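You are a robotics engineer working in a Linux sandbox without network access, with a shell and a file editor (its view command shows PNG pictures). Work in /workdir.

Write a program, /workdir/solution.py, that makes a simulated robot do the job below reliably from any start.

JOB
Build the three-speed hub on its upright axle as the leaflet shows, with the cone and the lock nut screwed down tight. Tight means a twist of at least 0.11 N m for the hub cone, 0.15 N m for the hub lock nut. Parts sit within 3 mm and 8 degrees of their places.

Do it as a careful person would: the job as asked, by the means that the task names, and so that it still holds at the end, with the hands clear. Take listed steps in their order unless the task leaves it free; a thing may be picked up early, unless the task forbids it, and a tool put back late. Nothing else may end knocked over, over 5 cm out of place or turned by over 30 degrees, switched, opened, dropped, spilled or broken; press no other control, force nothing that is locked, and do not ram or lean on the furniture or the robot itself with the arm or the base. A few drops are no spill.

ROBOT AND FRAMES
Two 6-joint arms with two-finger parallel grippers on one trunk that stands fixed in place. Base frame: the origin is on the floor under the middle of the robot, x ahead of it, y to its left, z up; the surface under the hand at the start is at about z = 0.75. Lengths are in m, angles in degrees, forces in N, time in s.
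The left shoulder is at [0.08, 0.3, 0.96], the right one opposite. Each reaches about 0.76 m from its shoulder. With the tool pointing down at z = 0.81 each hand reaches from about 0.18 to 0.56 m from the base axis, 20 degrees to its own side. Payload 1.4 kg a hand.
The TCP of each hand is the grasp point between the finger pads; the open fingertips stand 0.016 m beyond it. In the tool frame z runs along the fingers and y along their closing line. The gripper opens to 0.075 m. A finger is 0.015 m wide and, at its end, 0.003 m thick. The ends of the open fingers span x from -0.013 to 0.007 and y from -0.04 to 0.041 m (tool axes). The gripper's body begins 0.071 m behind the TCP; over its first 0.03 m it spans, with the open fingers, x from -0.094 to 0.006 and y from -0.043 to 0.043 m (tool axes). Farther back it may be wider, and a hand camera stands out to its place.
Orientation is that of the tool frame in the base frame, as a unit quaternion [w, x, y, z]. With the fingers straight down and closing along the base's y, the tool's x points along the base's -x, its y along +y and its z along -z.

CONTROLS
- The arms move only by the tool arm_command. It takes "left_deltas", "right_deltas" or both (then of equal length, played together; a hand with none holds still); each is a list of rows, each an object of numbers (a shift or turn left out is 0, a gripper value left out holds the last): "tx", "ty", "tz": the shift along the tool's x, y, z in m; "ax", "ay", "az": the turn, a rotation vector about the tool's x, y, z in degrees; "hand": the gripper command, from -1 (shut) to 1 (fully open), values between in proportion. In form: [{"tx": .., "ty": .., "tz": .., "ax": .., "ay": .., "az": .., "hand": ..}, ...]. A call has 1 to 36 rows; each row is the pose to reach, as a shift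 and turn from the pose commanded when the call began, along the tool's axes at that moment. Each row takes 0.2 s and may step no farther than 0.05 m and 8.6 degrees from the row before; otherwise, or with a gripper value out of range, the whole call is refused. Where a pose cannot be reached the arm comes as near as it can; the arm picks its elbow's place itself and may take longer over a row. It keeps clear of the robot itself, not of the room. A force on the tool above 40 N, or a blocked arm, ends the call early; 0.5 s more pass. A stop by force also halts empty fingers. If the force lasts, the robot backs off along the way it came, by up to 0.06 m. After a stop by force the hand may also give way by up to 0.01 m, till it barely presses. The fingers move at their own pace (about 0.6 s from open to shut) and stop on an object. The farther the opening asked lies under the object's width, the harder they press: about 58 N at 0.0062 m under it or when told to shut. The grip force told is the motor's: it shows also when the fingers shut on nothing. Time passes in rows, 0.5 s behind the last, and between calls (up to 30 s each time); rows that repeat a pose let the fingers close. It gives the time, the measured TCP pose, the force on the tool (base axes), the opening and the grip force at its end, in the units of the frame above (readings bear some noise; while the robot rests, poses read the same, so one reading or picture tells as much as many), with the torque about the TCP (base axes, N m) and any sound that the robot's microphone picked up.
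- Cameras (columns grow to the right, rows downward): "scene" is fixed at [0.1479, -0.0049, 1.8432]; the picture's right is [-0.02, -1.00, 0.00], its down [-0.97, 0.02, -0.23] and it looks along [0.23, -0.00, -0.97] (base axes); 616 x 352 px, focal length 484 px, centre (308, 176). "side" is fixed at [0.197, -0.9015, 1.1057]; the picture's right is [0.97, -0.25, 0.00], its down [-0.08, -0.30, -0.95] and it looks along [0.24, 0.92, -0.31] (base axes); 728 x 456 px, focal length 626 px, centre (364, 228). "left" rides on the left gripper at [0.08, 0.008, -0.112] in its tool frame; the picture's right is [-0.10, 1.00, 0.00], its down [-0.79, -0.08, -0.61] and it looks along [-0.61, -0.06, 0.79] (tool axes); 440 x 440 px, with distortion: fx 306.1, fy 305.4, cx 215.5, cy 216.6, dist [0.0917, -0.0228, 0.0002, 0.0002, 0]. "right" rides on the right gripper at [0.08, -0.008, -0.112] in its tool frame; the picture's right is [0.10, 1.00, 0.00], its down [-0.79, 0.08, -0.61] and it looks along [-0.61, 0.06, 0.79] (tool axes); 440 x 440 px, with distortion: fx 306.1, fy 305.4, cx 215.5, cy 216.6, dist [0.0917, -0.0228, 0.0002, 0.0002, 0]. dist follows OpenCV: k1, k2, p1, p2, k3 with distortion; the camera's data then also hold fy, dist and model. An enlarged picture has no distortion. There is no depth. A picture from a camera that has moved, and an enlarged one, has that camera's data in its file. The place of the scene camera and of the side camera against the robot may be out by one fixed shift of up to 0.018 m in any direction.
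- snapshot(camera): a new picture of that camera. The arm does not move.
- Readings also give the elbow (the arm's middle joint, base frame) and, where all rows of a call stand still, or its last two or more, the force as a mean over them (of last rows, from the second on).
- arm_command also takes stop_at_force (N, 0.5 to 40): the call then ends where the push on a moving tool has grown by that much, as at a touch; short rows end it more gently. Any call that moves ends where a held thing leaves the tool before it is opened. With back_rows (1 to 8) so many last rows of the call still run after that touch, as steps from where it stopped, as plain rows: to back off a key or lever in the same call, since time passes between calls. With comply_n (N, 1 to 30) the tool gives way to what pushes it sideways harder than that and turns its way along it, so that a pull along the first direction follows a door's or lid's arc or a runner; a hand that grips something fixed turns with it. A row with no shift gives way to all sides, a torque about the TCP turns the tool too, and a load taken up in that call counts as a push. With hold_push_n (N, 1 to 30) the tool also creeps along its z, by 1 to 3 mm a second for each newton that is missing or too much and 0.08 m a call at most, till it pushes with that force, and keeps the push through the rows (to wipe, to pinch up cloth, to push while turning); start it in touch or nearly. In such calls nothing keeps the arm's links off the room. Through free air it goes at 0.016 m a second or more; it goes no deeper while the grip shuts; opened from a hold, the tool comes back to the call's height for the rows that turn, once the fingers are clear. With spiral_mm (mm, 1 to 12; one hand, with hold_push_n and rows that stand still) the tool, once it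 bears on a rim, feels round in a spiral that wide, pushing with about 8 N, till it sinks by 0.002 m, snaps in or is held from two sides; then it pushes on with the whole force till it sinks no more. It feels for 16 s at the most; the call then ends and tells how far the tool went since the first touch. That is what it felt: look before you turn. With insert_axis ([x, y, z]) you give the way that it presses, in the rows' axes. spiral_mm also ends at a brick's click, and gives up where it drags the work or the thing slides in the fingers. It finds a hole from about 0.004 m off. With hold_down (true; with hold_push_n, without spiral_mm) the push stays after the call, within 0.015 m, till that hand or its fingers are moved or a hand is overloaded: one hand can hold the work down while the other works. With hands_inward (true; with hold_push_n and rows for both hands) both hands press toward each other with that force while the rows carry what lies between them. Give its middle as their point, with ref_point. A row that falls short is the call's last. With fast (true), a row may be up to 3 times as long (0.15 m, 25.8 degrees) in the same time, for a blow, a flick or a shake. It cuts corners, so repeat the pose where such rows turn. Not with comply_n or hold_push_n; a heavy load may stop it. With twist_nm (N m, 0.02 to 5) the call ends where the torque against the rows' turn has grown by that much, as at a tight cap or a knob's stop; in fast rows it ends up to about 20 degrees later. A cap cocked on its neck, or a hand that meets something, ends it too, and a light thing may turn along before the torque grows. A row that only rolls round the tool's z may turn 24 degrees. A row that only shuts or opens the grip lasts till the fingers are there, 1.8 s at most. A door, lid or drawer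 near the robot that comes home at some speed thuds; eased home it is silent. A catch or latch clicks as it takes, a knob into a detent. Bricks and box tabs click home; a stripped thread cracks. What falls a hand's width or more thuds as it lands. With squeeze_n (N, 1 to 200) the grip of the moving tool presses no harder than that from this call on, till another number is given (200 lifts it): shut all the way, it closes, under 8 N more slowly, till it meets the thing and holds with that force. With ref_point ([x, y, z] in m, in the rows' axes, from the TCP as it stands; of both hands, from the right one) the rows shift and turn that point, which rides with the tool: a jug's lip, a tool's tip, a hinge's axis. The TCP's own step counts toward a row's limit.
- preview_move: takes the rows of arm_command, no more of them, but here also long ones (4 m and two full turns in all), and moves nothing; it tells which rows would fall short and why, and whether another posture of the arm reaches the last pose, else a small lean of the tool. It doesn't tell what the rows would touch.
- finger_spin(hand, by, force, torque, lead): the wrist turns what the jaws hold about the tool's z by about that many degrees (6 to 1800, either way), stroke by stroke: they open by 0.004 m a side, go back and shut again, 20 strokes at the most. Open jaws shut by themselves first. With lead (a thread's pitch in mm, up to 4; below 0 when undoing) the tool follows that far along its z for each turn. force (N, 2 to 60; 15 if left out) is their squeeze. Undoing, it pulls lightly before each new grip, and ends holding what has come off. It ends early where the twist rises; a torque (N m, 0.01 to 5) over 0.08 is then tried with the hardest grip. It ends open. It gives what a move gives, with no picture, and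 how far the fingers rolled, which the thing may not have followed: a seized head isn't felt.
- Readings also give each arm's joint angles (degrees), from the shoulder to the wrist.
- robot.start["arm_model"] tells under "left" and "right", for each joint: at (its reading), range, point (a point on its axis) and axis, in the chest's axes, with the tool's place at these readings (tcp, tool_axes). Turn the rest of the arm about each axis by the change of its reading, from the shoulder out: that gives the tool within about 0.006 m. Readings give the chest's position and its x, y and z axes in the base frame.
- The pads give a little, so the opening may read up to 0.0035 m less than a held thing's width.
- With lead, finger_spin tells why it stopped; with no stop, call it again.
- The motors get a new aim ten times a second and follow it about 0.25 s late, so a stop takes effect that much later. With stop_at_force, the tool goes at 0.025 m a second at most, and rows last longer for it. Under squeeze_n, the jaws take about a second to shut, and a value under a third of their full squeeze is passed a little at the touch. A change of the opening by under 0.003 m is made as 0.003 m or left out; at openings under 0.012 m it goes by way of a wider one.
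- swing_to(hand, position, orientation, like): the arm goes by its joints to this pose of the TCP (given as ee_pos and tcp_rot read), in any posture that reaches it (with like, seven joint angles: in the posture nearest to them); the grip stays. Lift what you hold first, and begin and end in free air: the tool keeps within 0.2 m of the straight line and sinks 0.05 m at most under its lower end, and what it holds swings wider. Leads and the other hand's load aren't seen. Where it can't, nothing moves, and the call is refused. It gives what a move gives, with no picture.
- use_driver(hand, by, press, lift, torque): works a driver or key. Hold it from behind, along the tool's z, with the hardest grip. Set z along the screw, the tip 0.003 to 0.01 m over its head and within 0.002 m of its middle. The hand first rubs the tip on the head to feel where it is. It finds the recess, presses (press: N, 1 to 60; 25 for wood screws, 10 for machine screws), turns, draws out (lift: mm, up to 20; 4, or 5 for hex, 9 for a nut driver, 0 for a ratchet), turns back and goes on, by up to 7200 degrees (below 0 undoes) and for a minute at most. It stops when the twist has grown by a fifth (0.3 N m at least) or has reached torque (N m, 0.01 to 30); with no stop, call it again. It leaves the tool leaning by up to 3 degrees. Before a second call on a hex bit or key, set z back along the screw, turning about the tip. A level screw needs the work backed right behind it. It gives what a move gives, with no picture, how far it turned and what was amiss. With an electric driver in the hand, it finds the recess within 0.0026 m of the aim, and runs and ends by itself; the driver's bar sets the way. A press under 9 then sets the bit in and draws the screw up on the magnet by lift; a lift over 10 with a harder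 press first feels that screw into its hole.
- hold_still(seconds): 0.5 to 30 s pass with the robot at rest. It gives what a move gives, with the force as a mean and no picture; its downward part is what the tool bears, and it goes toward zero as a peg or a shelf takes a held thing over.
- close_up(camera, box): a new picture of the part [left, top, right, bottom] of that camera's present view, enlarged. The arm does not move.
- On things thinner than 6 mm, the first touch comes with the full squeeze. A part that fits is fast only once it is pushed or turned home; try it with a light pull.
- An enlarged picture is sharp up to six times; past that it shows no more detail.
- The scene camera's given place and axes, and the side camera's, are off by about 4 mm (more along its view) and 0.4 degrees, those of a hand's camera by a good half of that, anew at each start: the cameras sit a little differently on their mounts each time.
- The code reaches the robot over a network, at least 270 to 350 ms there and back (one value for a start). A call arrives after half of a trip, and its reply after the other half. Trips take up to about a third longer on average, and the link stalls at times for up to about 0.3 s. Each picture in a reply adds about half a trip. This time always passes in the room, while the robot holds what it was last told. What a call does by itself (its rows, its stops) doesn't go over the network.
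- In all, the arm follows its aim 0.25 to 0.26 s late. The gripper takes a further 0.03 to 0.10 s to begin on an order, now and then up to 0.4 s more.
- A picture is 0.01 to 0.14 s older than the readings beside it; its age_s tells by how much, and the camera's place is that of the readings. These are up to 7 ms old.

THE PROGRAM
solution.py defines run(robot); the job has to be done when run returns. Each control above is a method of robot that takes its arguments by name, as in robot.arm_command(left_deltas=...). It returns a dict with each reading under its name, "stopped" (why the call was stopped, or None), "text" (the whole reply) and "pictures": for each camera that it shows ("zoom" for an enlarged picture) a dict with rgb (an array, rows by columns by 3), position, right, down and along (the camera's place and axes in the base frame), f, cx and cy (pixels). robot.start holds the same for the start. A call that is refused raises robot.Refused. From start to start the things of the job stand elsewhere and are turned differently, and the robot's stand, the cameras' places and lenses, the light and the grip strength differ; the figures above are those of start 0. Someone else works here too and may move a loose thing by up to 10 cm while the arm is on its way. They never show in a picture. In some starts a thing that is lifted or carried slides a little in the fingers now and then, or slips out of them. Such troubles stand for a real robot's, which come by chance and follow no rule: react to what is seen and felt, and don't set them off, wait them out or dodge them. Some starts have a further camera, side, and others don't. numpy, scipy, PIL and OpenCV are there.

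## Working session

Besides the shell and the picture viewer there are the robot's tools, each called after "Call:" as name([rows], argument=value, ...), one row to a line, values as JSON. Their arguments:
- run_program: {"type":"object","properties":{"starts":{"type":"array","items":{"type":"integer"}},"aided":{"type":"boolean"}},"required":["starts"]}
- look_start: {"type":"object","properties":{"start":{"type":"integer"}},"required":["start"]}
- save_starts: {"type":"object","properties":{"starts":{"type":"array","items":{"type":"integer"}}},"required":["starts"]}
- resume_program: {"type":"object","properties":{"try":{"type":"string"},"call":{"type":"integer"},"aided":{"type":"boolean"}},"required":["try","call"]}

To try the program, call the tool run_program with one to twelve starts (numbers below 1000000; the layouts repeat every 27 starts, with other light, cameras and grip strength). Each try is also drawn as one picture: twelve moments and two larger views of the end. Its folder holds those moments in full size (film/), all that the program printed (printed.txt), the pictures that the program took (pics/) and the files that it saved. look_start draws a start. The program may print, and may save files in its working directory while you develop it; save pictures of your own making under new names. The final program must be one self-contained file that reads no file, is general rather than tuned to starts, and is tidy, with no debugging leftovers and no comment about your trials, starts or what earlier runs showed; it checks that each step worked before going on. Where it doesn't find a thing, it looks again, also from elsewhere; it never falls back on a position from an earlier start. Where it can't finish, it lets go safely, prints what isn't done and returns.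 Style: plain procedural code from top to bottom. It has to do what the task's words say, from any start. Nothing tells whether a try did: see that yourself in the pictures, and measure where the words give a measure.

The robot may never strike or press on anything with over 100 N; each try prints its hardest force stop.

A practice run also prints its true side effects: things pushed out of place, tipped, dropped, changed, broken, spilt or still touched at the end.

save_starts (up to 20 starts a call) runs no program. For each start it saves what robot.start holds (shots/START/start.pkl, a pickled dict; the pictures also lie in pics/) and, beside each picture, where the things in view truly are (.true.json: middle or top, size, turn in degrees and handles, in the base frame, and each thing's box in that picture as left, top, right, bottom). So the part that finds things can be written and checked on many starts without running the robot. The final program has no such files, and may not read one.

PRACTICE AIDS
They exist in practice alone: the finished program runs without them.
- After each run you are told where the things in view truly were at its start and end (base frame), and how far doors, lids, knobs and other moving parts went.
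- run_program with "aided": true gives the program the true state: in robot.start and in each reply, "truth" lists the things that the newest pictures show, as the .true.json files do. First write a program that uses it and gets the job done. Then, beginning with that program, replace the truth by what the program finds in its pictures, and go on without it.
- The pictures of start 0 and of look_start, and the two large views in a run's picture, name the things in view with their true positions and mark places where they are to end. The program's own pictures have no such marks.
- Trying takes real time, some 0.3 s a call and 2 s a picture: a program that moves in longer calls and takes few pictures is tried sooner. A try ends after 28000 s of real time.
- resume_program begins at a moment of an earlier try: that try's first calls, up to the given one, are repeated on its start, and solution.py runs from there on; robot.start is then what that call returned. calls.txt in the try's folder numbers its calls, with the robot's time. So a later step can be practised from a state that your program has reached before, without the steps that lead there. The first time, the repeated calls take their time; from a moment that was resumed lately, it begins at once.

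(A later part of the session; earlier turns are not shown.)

```bash
cd /workdir; mkdir -p tmp; cat > mont.py <<'EOF'
import sys
from PIL import Image, ImageDraw
def mont(files,out,cols=2,scale=1.0,label=True):
    ims=[Image.open(f).convert('RGB') if isinstance(f,str) else Image.fromarray(f) for f in files]
    w=max(i.width for i in ims);h=max(i.height for i in ims)
    w=int(w*scale);h=int(h*scale)
    rows=(len(ims)+cols-1)//cols
    M=Image.new('RGB',(w*cols,h*rows))
    for k,i in enumerate(ims):
        i=i.resize((int(i.width*scale),int(i.height*scale)),Image.LANCZOS)
        if label and isinstance(files[k],str):
            ImageDraw.Draw(i).text((3,3),files[k].split('/')[-1][:-4],fill=(255,0,255))
        M.paste(i,((k%cols)*w,(k//cols)*h))
    M.save(out)
if __name__=='__main__':
    mont(sys.argv[4:],sys.argv[1],int(sys.argv[2]),float(sys.argv[3]))
EOF
P=runs/003_start0/pics; python3 mont.py tmp/a.png 2 1.5 $P/00[1-4]_zoom.png;  python3 mont.py tmp/b.png 2 1.2 $P/00[6-9]_zoom.png; python3 mont.py tmp/c.png 2 1.1 $P/01[0-6]_zoom.png; python3 mont.py tmp/d.png 2 1.3 $P/01[7-9]_zoom.png $P/02*_zoom.png
```

```text
(no output)
```

View /workdir/tmp/a.png

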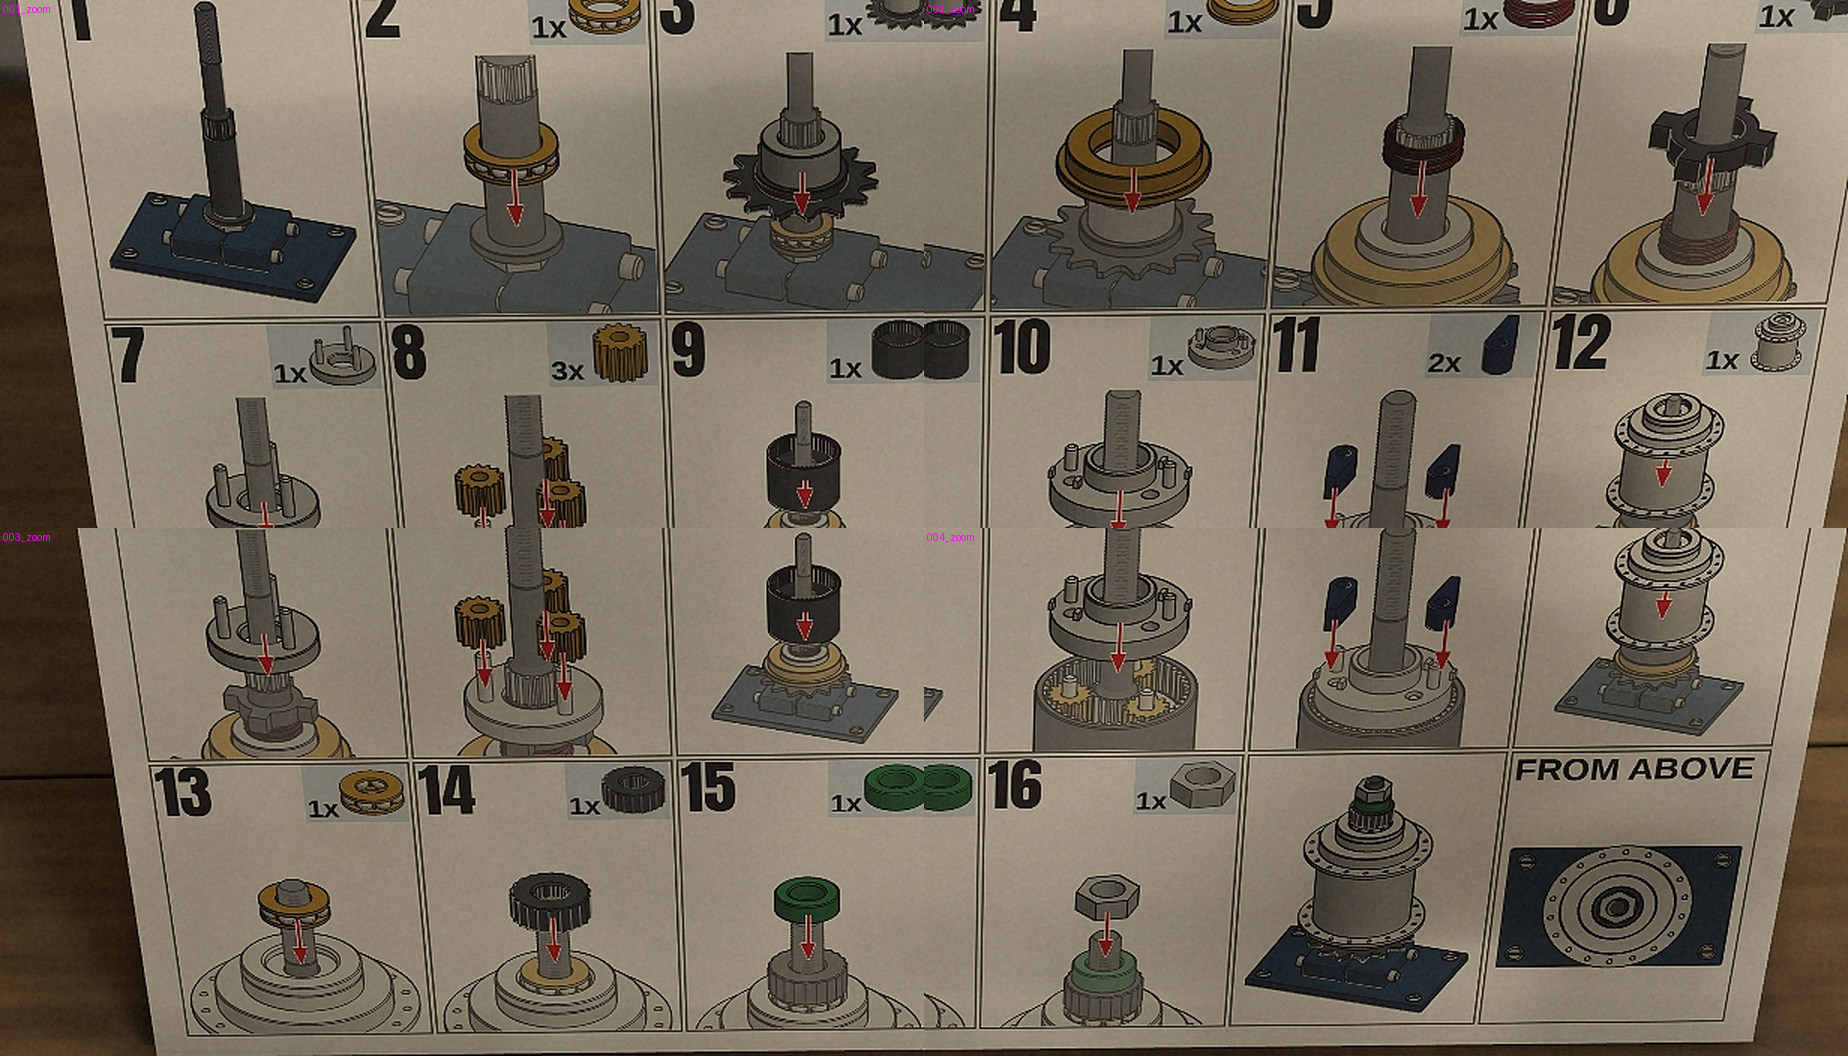

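View /workdir/tmp/b.png

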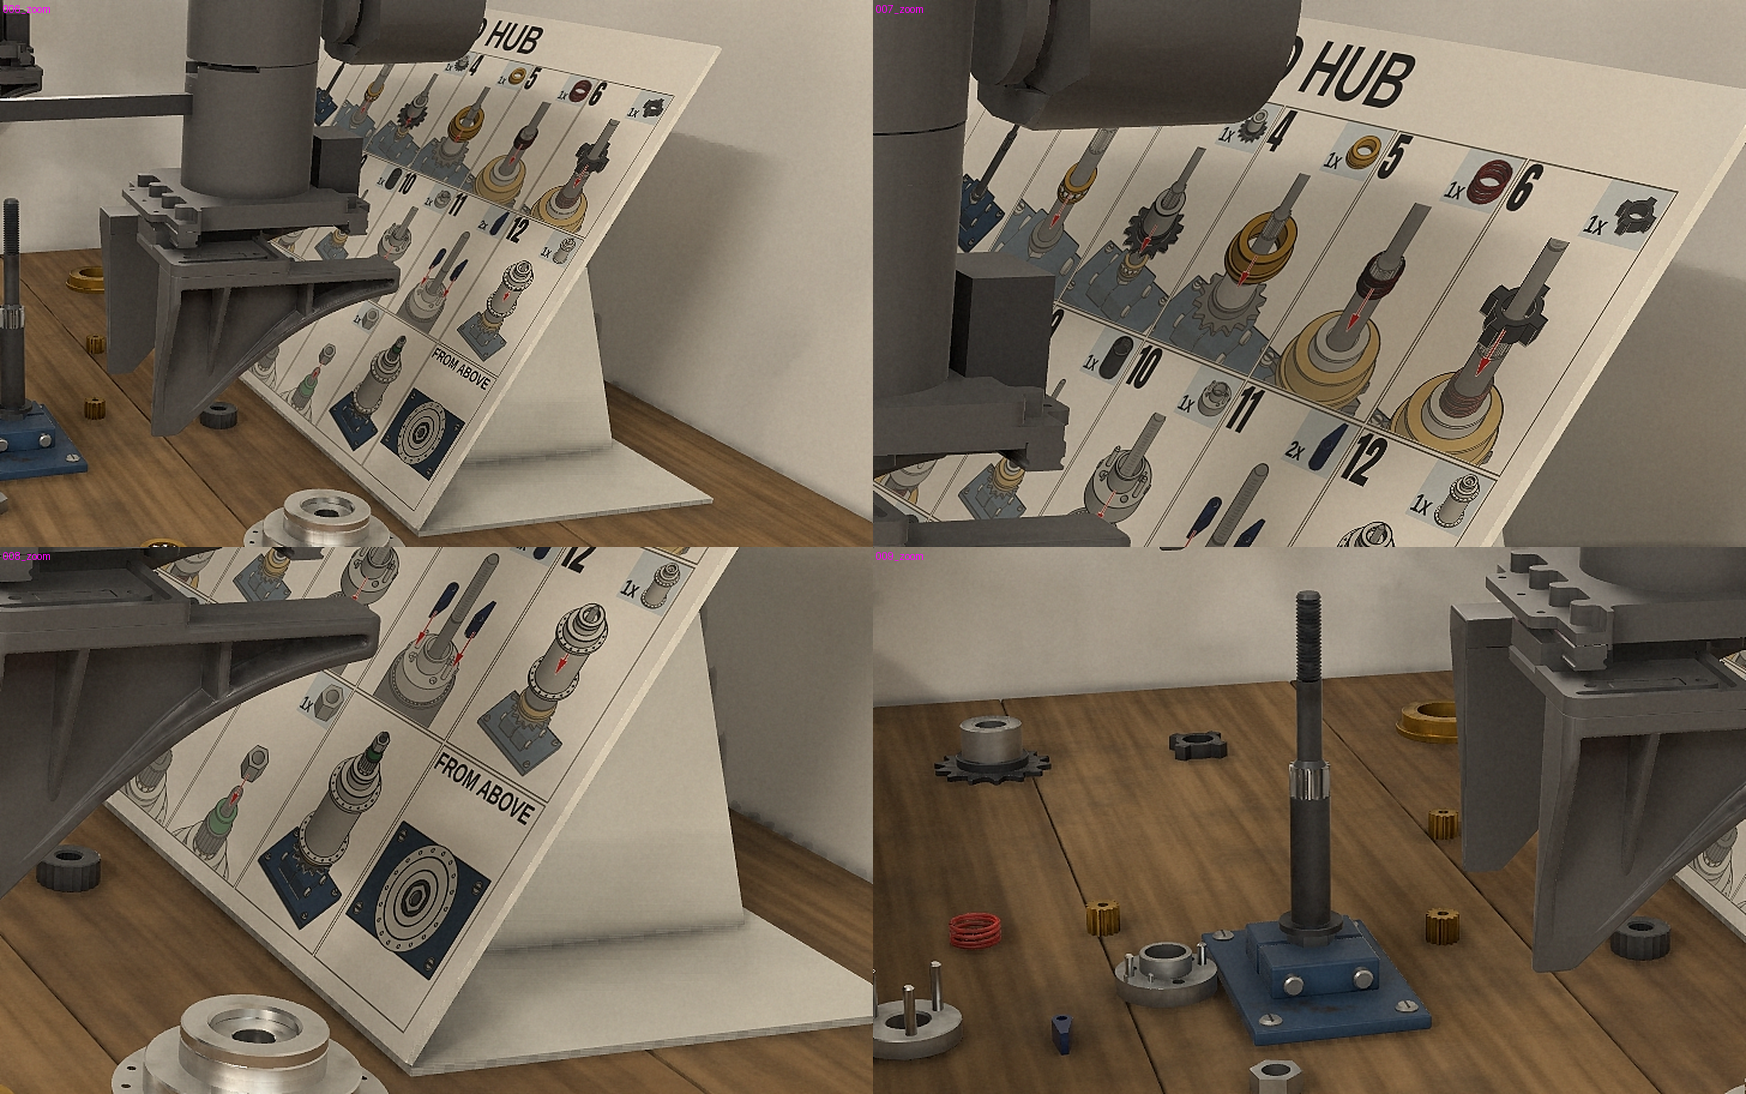

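View /workdir/tmp/c.png

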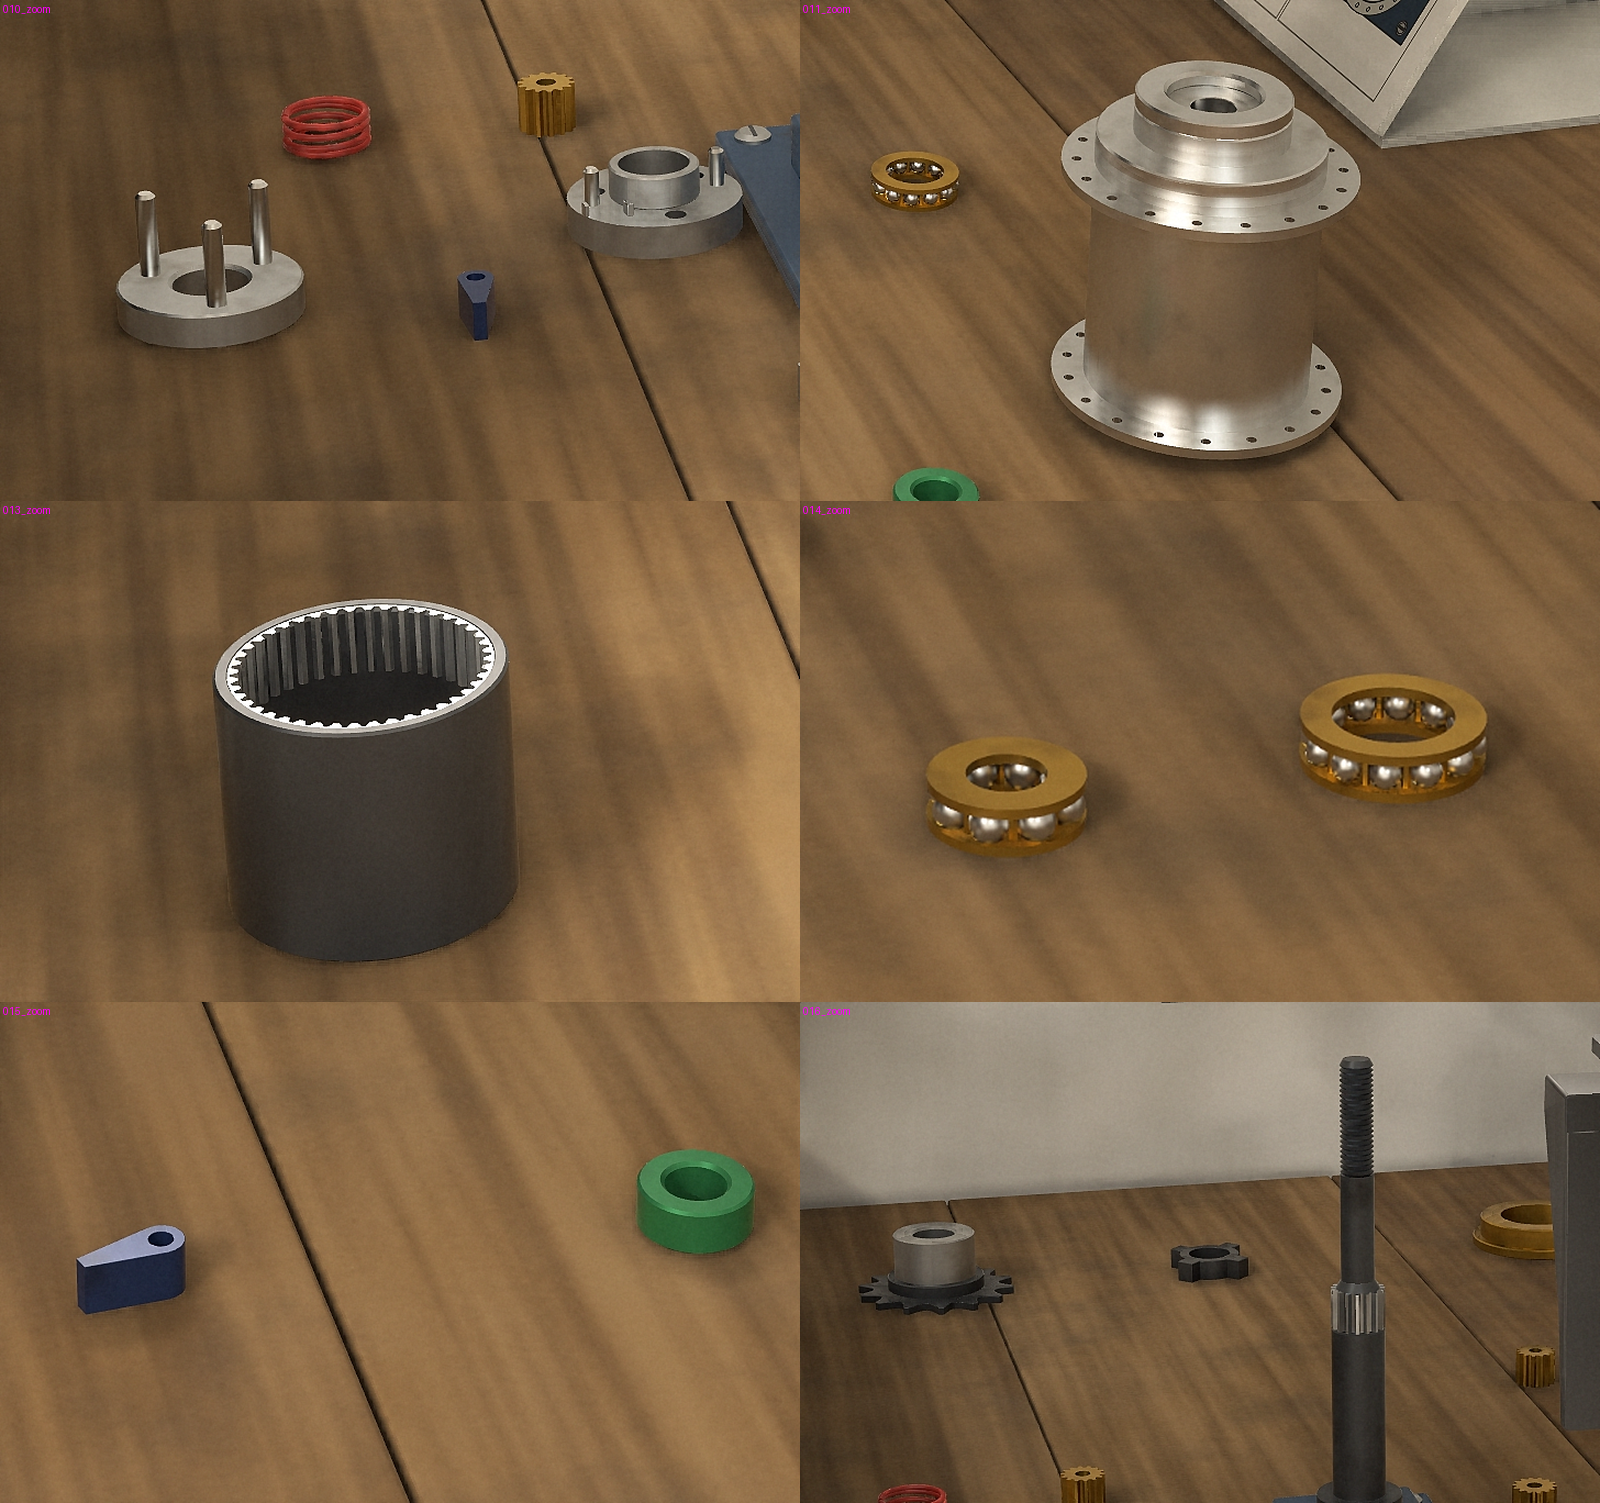

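View /workdir/tmp/d.png

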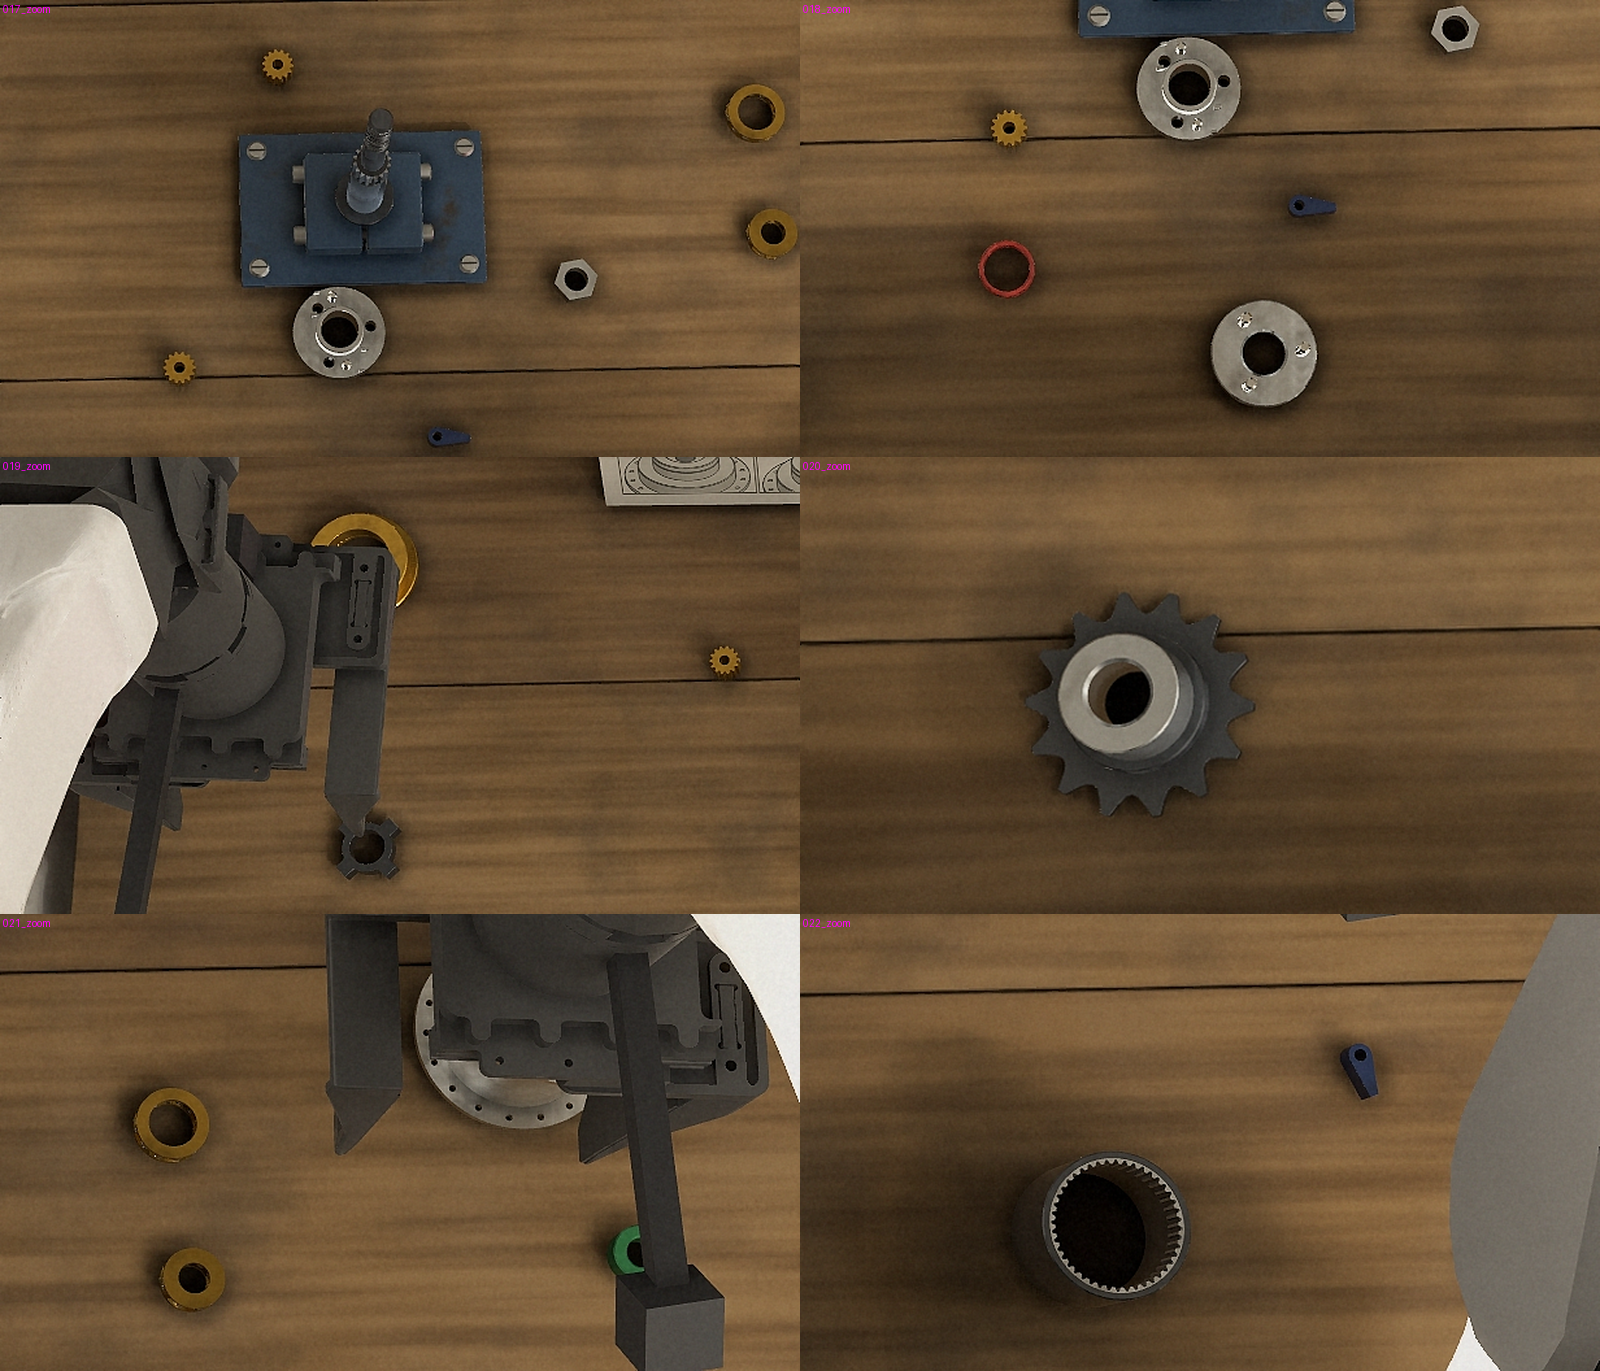

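```bash
cd /workdir; python3 mont.py tmp/a.png 3 1.0 shots/{0,1,2,3,4,5,6,7,8,9,10,11}/pics/000_scene.png; python3 mont.py tmp/b.png 3 1.0 shots/{12,13,14,15,16,17,18,19,20,21,22,23,24,25,26}/pics/000_scene.png; python3 - <<'EOF'
import json,pickle,numpy as np,collections
names=collections.Counter()
allp=collections.defaultdict(list)
for s in range(31):
    st=pickle.load(open(f'shots/{s}/start.pkl','rb'))
    th={}
    n=0
    for c in st['pictures']:
        t=json.load(open(f'shots/{s}/pics/000_{c}.true.json'))['things']
        n=max(n,len(t))
    for x in t:
        names[x['name']]+=1; allp[x['name']].append(x['centre']+x['size']+x['foot_top_z'])
    p=st['pictures']
    print(s,n,list(p),np.round(p['scene']['position'],3),np.round(p['scene']['along'],2),p['scene']['f'],p['scene']['rgb'].shape,p['left']['f'],p['left']['cx'],p['left']['cy'],p['left']['dist'][:2],np.round(p['side']['position'],2) if 'side' in p else None, st['left_ee_pos'], st['chest position'])
print(names)
for k,v in allp.items():
    v=np.array(v); print(k,v.min(0),v.max(0))
EOF
```

```text
0 16 ['scene', 'right', 'left', 'side'] [ 0.148 -0.005  1.843] [ 0.23 -0.   -0.97] 483.6 (352, 616, 3) 306.1 215.5 216.6 [ 0.0917 -0.0228] [ 0.2  -0.9   1.11] [0.3984, 0.3002, 0.8841] [0.0, -0.0, 0.9601]
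1 16 ['scene', 'right', 'left', 'side'] [ 0.29  -0.743  2.018] [ 0.03  0.51 -0.86] 483.6 (352, 616, 3) 306.1 215.5 216.6 [ 0.0917 -0.0228] [-0.19 -0.75  1.15] [0.3983, 0.3002, 0.8833] [-0.0, -0.0001, 0.9601]
2 16 ['scene', 'right', 'left', 'side'] [0.086 0.141 1.916] [ 0.29 -0.06 -0.95] 483.6 (352, 616, 3) 306.1 215.5 216.6 [ 0.0917 -0.0228] [ 0.28 -0.85  1.25] [0.3991, 0.3027, 0.8836] [0.0, 0.0001, 0.9599]
3 16 ['scene', 'right', 'left', 'side'] [ 0.044 -0.846  1.487] [ 0.34  0.72 -0.6 ] 409.4 (352, 616, 3) 306.1 215.5 216.6 [ 0.0917 -0.0228] [ 0.09 -0.22  1.9 ] [0.3978, 0.2979, 0.8831] [-0.0, 0.0001, 0.9601]
4 16 ['scene', 'right', 'left', 'side'] [-0.066 -0.457  1.491] [ 0.52  0.57 -0.64] 414.4 (352, 616, 3) 306.1 215.5 216.6 [ 0.0917 -0.0228] [-0.22 -0.96  1.18] [0.3984, 0.3001, 0.8842] [0.0001, 0.0, 0.9602]
5 16 ['scene', 'right', 'left', 'side'] [ 0.081 -0.312  1.684] [ 0.35  0.42 -0.83] 464.6 (352, 616, 3) 306.1 215.5 216.6 [ 0.0917 -0.0228] [ 0.63 -0.78  1.13] [0.3992, 0.3024, 0.8843] [-0.0001, -0.0001, 0.9601]
6 16 ['scene', 'right', 'left', 'side'] [-0.04   0.021  1.854] [ 0.44  0.02 -0.9 ] 483.6 (352, 616, 3) 306.1 215.5 216.6 [ 0.0917 -0.0228] [ 0.1  -0.92  1.13] [0.3926, 0.3026, 0.8914] [-0.0001, 0.0001, 0.9599]
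7 16 ['scene', 'right', 'left', 'side'] [ 0.739 -0.415  1.673] [-0.27  0.46 -0.84] 349.1 (352, 616, 3) 306.1 215.5 216.6 [ 0.0917 -0.0228] [-0.31 -0.54  1.35] [0.3988, 0.304, 0.8834] [-0.0, 0.0, 0.9598]
8 16 ['scene', 'right', 'left', 'side'] [-0.222 -0.936  1.717] [ 0.43  0.64 -0.64] 483.6 (352, 616, 3) 306.1 215.5 216.6 [ 0.0917 -0.0228] [ 0.65 -1.24  1.37] [0.3985, 0.3, 0.8837] [0.0001, 0.0, 0.9598]
9 16 ['scene', 'right', 'left', 'side'] [ 0.733 -0.507  1.736] [-0.29  0.38 -0.88] 341.8 (352, 616, 3) 306.1 215.5 216.6 [ 0.0917 -0.0228] [-0.26 -1.03  1.47] [0.3917, 0.3025, 0.8905] [0.0001, -0.0001, 0.9602]
10 16 ['scene', 'right', 'left', 'side'] [ 0.713 -0.412  1.702] [-0.4   0.31 -0.86] 389.1 (352, 616, 3) 306.1 215.5 216.6 [ 0.0917 -0.0228] [-0.08 -1.52  1.44] [0.399, 0.2974, 0.8837] [0.0001, 0.0001, 0.96]
11 16 ['scene', 'right', 'left', 'side'] [ 0.739 -0.52   1.685] [-0.34  0.44 -0.83] 376.5 (352, 616, 3) 306.1 215.5 216.6 [ 0.0917 -0.0228] [-0.4  -1.97  1.54] [0.3987, 0.3009, 0.8833] [-0.0001, 0.0, 0.96]
12 16 ['scene', 'right', 'left', 'side'] [-0.226  0.476  2.008] [ 0.42 -0.31 -0.85] 483.6 (352, 616, 3) 306.1 215.5 216.6 [ 0.0917 -0.0228] [-0.45 -1.38  1.34] [0.397, 0.2992, 0.8838] [-0.0, 0.0001, 0.96]
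13 16 ['scene', 'right', 'left', 'side'] [0.005 0.046 1.818] [ 0.36 -0.03 -0.93] 483.6 (352, 616, 3) 306.1 215.5 216.6 [ 0.0917 -0.0228] [-0.01 -0.78  1.16] [0.397, 0.2977, 0.8857] [0.0001, -0.0001, 0.96]
14 16 ['scene', 'right', 'left', 'side'] [ 0.794 -0.491  1.629] [-0.36  0.47 -0.81] 358.4 (352, 616, 3) 306.1 215.5 216.6 [ 0.0917 -0.0228] [0.06 0.01 1.87] [0.3982, 0.3002, 0.8832] [-0.0001, -0.0001, 0.9602]
15 16 ['scene', 'right', 'left', 'side'] [0.029 0.002 1.472] [ 0.49  0.01 -0.87] 284.0 (352, 616, 3) 306.1 215.5 216.6 [ 0.0917 -0.0228] [ 0.02 -1.22  1.34] [0.393, 0.3024, 0.8868] [0.0, 0.0001, 0.9599]
16 16 ['scene', 'right', 'left', 'side'] [ 0.744 -0.542  1.616] [-0.25  0.56 -0.79] 344.0 (352, 616, 3) 306.1 215.5 216.6 [ 0.0917 -0.0228] [0.16 0.3  1.85] [0.3987, 0.2995, 0.8856] [-0.0001, -0.0001, 0.9599]
17 16 ['scene', 'right', 'left', 'side'] [ 0.065 -0.006  1.856] [ 0.32 -0.08 -0.94] 483.6 (352, 616, 3) 306.1 215.5 216.6 [ 0.0917 -0.0228] [ 0.03 -0.81  1.16] [0.3991, 0.3022, 0.8841] [-0.0001, 0.0001, 0.9601]
18 16 ['scene', 'right', 'left', 'side'] [ 0.776 -0.592  1.447] [-0.31  0.72 -0.62] 375.6 (352, 616, 3) 306.1 215.5 216.6 [ 0.0917 -0.0228] [0.18 0.   1.83] [0.4025, 0.3002, 0.8828] [0.0, 0.0, 0.9601]
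19 16 ['scene', 'right', 'left', 'side'] [ 0.688 -0.572  1.577] [-0.25  0.58 -0.78] 374.1 (352, 616, 3) 306.1 215.5 216.6 [ 0.0917 -0.0228] [-0.42 -0.91  1.23] [0.3992, 0.3019, 0.8833] [0.0, -0.0003, 0.96]
20 16 ['scene', 'right', 'left', 'side'] [-0.248 -0.779  1.899] [ 0.5   0.49 -0.71] 483.6 (352, 616, 3) 306.1 215.5 216.6 [ 0.0917 -0.0228] [ 0.11 -1.28  1.3 ] [0.3924, 0.2996, 0.8877] [-0.0001, 0.0002, 0.9599]
21 16 ['scene', 'right', 'left', 'side'] [ 0.731 -0.387  1.661] [-0.31  0.48 -0.82] 399.0 (352, 616, 3) 306.1 215.5 216.6 [ 0.0917 -0.0228] [0.1  0.29 1.84] [0.4017, 0.3009, 0.8822] [-0.0001, -0.0001, 0.96]
22 16 ['scene', 'right', 'left', 'side'] [-0.246 -0.7    1.49 ] [ 0.67  0.54 -0.51] 483.6 (352, 616, 3) 306.1 215.5 216.6 [ 0.0917 -0.0228] [ 0.1  -0.12  1.95] [0.3985, 0.3007, 0.8838] [-0.0001, -0.0, 0.9601]
23 16 ['scene', 'right', 'left', 'side'] [ 0.702 -0.604  1.479] [-0.32  0.67 -0.67] 363.8 (352, 616, 3) 306.1 215.5 216.6 [ 0.0917 -0.0228] [0.22 0.2  1.86] [0.3997, 0.3005, 0.8836] [-0.0001, -0.0, 0.96]
24 16 ['scene', 'right', 'left', 'side'] [ 0.78  -0.527  1.634] [-0.29  0.53 -0.8 ] 341.1 (352, 616, 3) 306.1 215.5 216.6 [ 0.0917 -0.0228] [ 0.1  -0.1   1.89] [0.399, 0.2994, 0.8838] [0.0001, 0.0002, 0.9599]
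25 16 ['scene', 'right', 'left', 'side'] [ 0.832 -0.506  1.623] [-0.4   0.43 -0.81] 374.3 (352, 616, 3) 306.1 215.5 216.6 [ 0.0917 -0.0228] [-0.08 -0.7   1.28] [0.3932, 0.2996, 0.888] [0.0, -0.0001, 0.96]
26 16 ['scene', 'right', 'left', 'side'] [ 0.8   -0.672  1.501] [-0.36  0.63 -0.69] 345.2 (352, 616, 3) 306.1 215.5 216.6 [ 0.0917 -0.0228] [-0.34 -1.01  1.27] [0.3995, 0.2998, 0.8838] [0.0002, -0.0, 0.9601]
27 16 ['scene', 'right', 'left', 'side'] [ 0.136 -0.734  1.483] [ 0.26  0.7  -0.67] 368.8 (352, 616, 3) 306.1 215.5 216.6 [ 0.0917 -0.0228] [ 0.15 -0.01  1.84] [0.3987, 0.3002, 0.8839] [0.0001, 0.0001, 0.9601]
28 16 ['scene', 'right', 'left', 'side'] [ 0.751 -0.803  1.873] [-0.24  0.59 -0.77] 480.4 (352, 616, 3) 306.1 215.5 216.6 [ 0.0917 -0.0228] [-0.41 -0.99  1.31] [0.3984, 0.3004, 0.883] [-0.0002, 0.0002, 0.9599]
29 16 ['scene', 'right', 'left', 'side'] [ 0.071 -0.819  1.254] [ 0.26  0.88 -0.4 ] 477.5 (352, 616, 3) 306.1 215.5 216.6 [ 0.0917 -0.0228] [0.06 0.02 1.91] [0.4003, 0.3002, 0.8825] [-0.0002, 0.0001, 0.9599]
30 16 ['scene', 'right', 'left', 'side'] [ 0.391 -0.248  1.922] [-0.01  0.08 -1.  ] 341.0 (352, 616, 3) 306.1 215.5 216.6 [ 0.0917 -0.0228] [-0.17 -0.89  1.12] [0.398, 0.298, 0.8839] [0.0, -0.0001, 0.9601]
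Counter({'planet gear': 87, 'blue pawl': 55, 'sprocket driver': 31, 'brass ball ring': 31, 'sliding clutch': 31, 'planet carrier': 31, 'toothed gear ring': 31, 'pawl plate': 31, 'hub shell': 31, 'small hub ball cage': 31, 'large hub ball cage': 30, 'green axle spacer': 30, 'red clutch spring': 29, 'hub cone': 10, 'hub lock nut': 5, 'hub leaflet': 1, 'stabiliser nut': 1})
large hub ball cage [ 0.229 -0.236  0.753  0.026  0.026  0.007  0.75   0.757] [0.622 0.412 0.753 0.026 0.026 0.007 0.75  0.757]
sprocket driver [ 0.281 -0.052  0.762  0.06   0.058  0.025  0.75   0.775] [0.663 0.405 0.762 0.06  0.058 0.025 0.75  0.775]
brass ball ring [0.243 0.117 0.756 0.056 0.056 0.012 0.75  0.762] [0.628 0.526 0.756 0.056 0.056 0.012 0.75  0.762]
red clutch spring [ 0.217 -0.157  0.754  0.023  0.022  0.009  0.75   0.759] [0.622 0.404 0.754 0.023 0.022 0.009 0.75  0.759]
sliding clutch [ 0.264 -0.106  0.754  0.034  0.034  0.008  0.75   0.758] [0.589 0.445 0.754 0.034 0.034 0.008 0.75  0.758]
planet carrier [ 0.201 -0.119  0.764  0.041  0.04   0.027  0.75   0.777] [0.685 0.388 0.764 0.041 0.04  0.027 0.75  0.777]
toothed gear ring [ 0.235 -0.348  0.771  0.049  0.049  0.042  0.75   0.792] [0.555 0.207 0.771 0.049 0.049 0.042 0.75  0.792]
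pawl plate [ 0.3   -0.458  0.759  0.041  0.041  0.017  0.75   0.767] [0.626 0.275 0.759 0.041 0.041 0.017 0.75  0.767]
hub shell [ 0.229 -0.455  0.792  0.072  0.072  0.084  0.749  0.834] [ 0.695 -0.002  0.793  0.072  0.072  0.084  0.75   0.837]
small hub ball cage [ 0.276 -0.478  0.753  0.022  0.022  0.007  0.75   0.757] [0.61  0.141 0.753 0.022 0.022 0.007 0.75  0.757]
green axle spacer [ 0.236 -0.397  0.754  0.02   0.02   0.008  0.75   0.758] [0.731 0.073 0.754 0.02  0.02  0.008 0.75  0.758]
planet gear [ 0.241 -0.238  0.756  0.013  0.012  0.012  0.75   0.762] [0.694 0.459 0.756 0.013 0.012 0.012 0.75  0.762]
blue pawl [ 0.275 -0.425  0.755  0.008  0.019  0.009  0.75   0.759] [0.635 0.266 0.755 0.008 0.019 0.009 0.75  0.759]
hub cone [ 0.287 -0.32   0.755  0.025  0.024  0.011  0.75   0.761] [0.591 0.167 0.755 0.025 0.024 0.011 0.75  0.761]
hub lock nut [ 0.363 -0.319  0.754  0.017  0.02   0.008  0.75   0.758] [ 0.517 -0.107  0.754  0.017  0.02   0.008  0.75   0.758]
hub leaflet [0.745 0.08  0.883 0.42  0.193 0.265 0.75  1.015] [0.745 0.08  0.883 0.42  0.193 0.265 0.75  1.015]
stabiliser nut [ 0.095 -0.47   0.754  0.017  0.02   0.008  0.75   0.758] [ 0.095 -0.47   0.754  0.017  0.02   0.008  0.75   0.758]
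```

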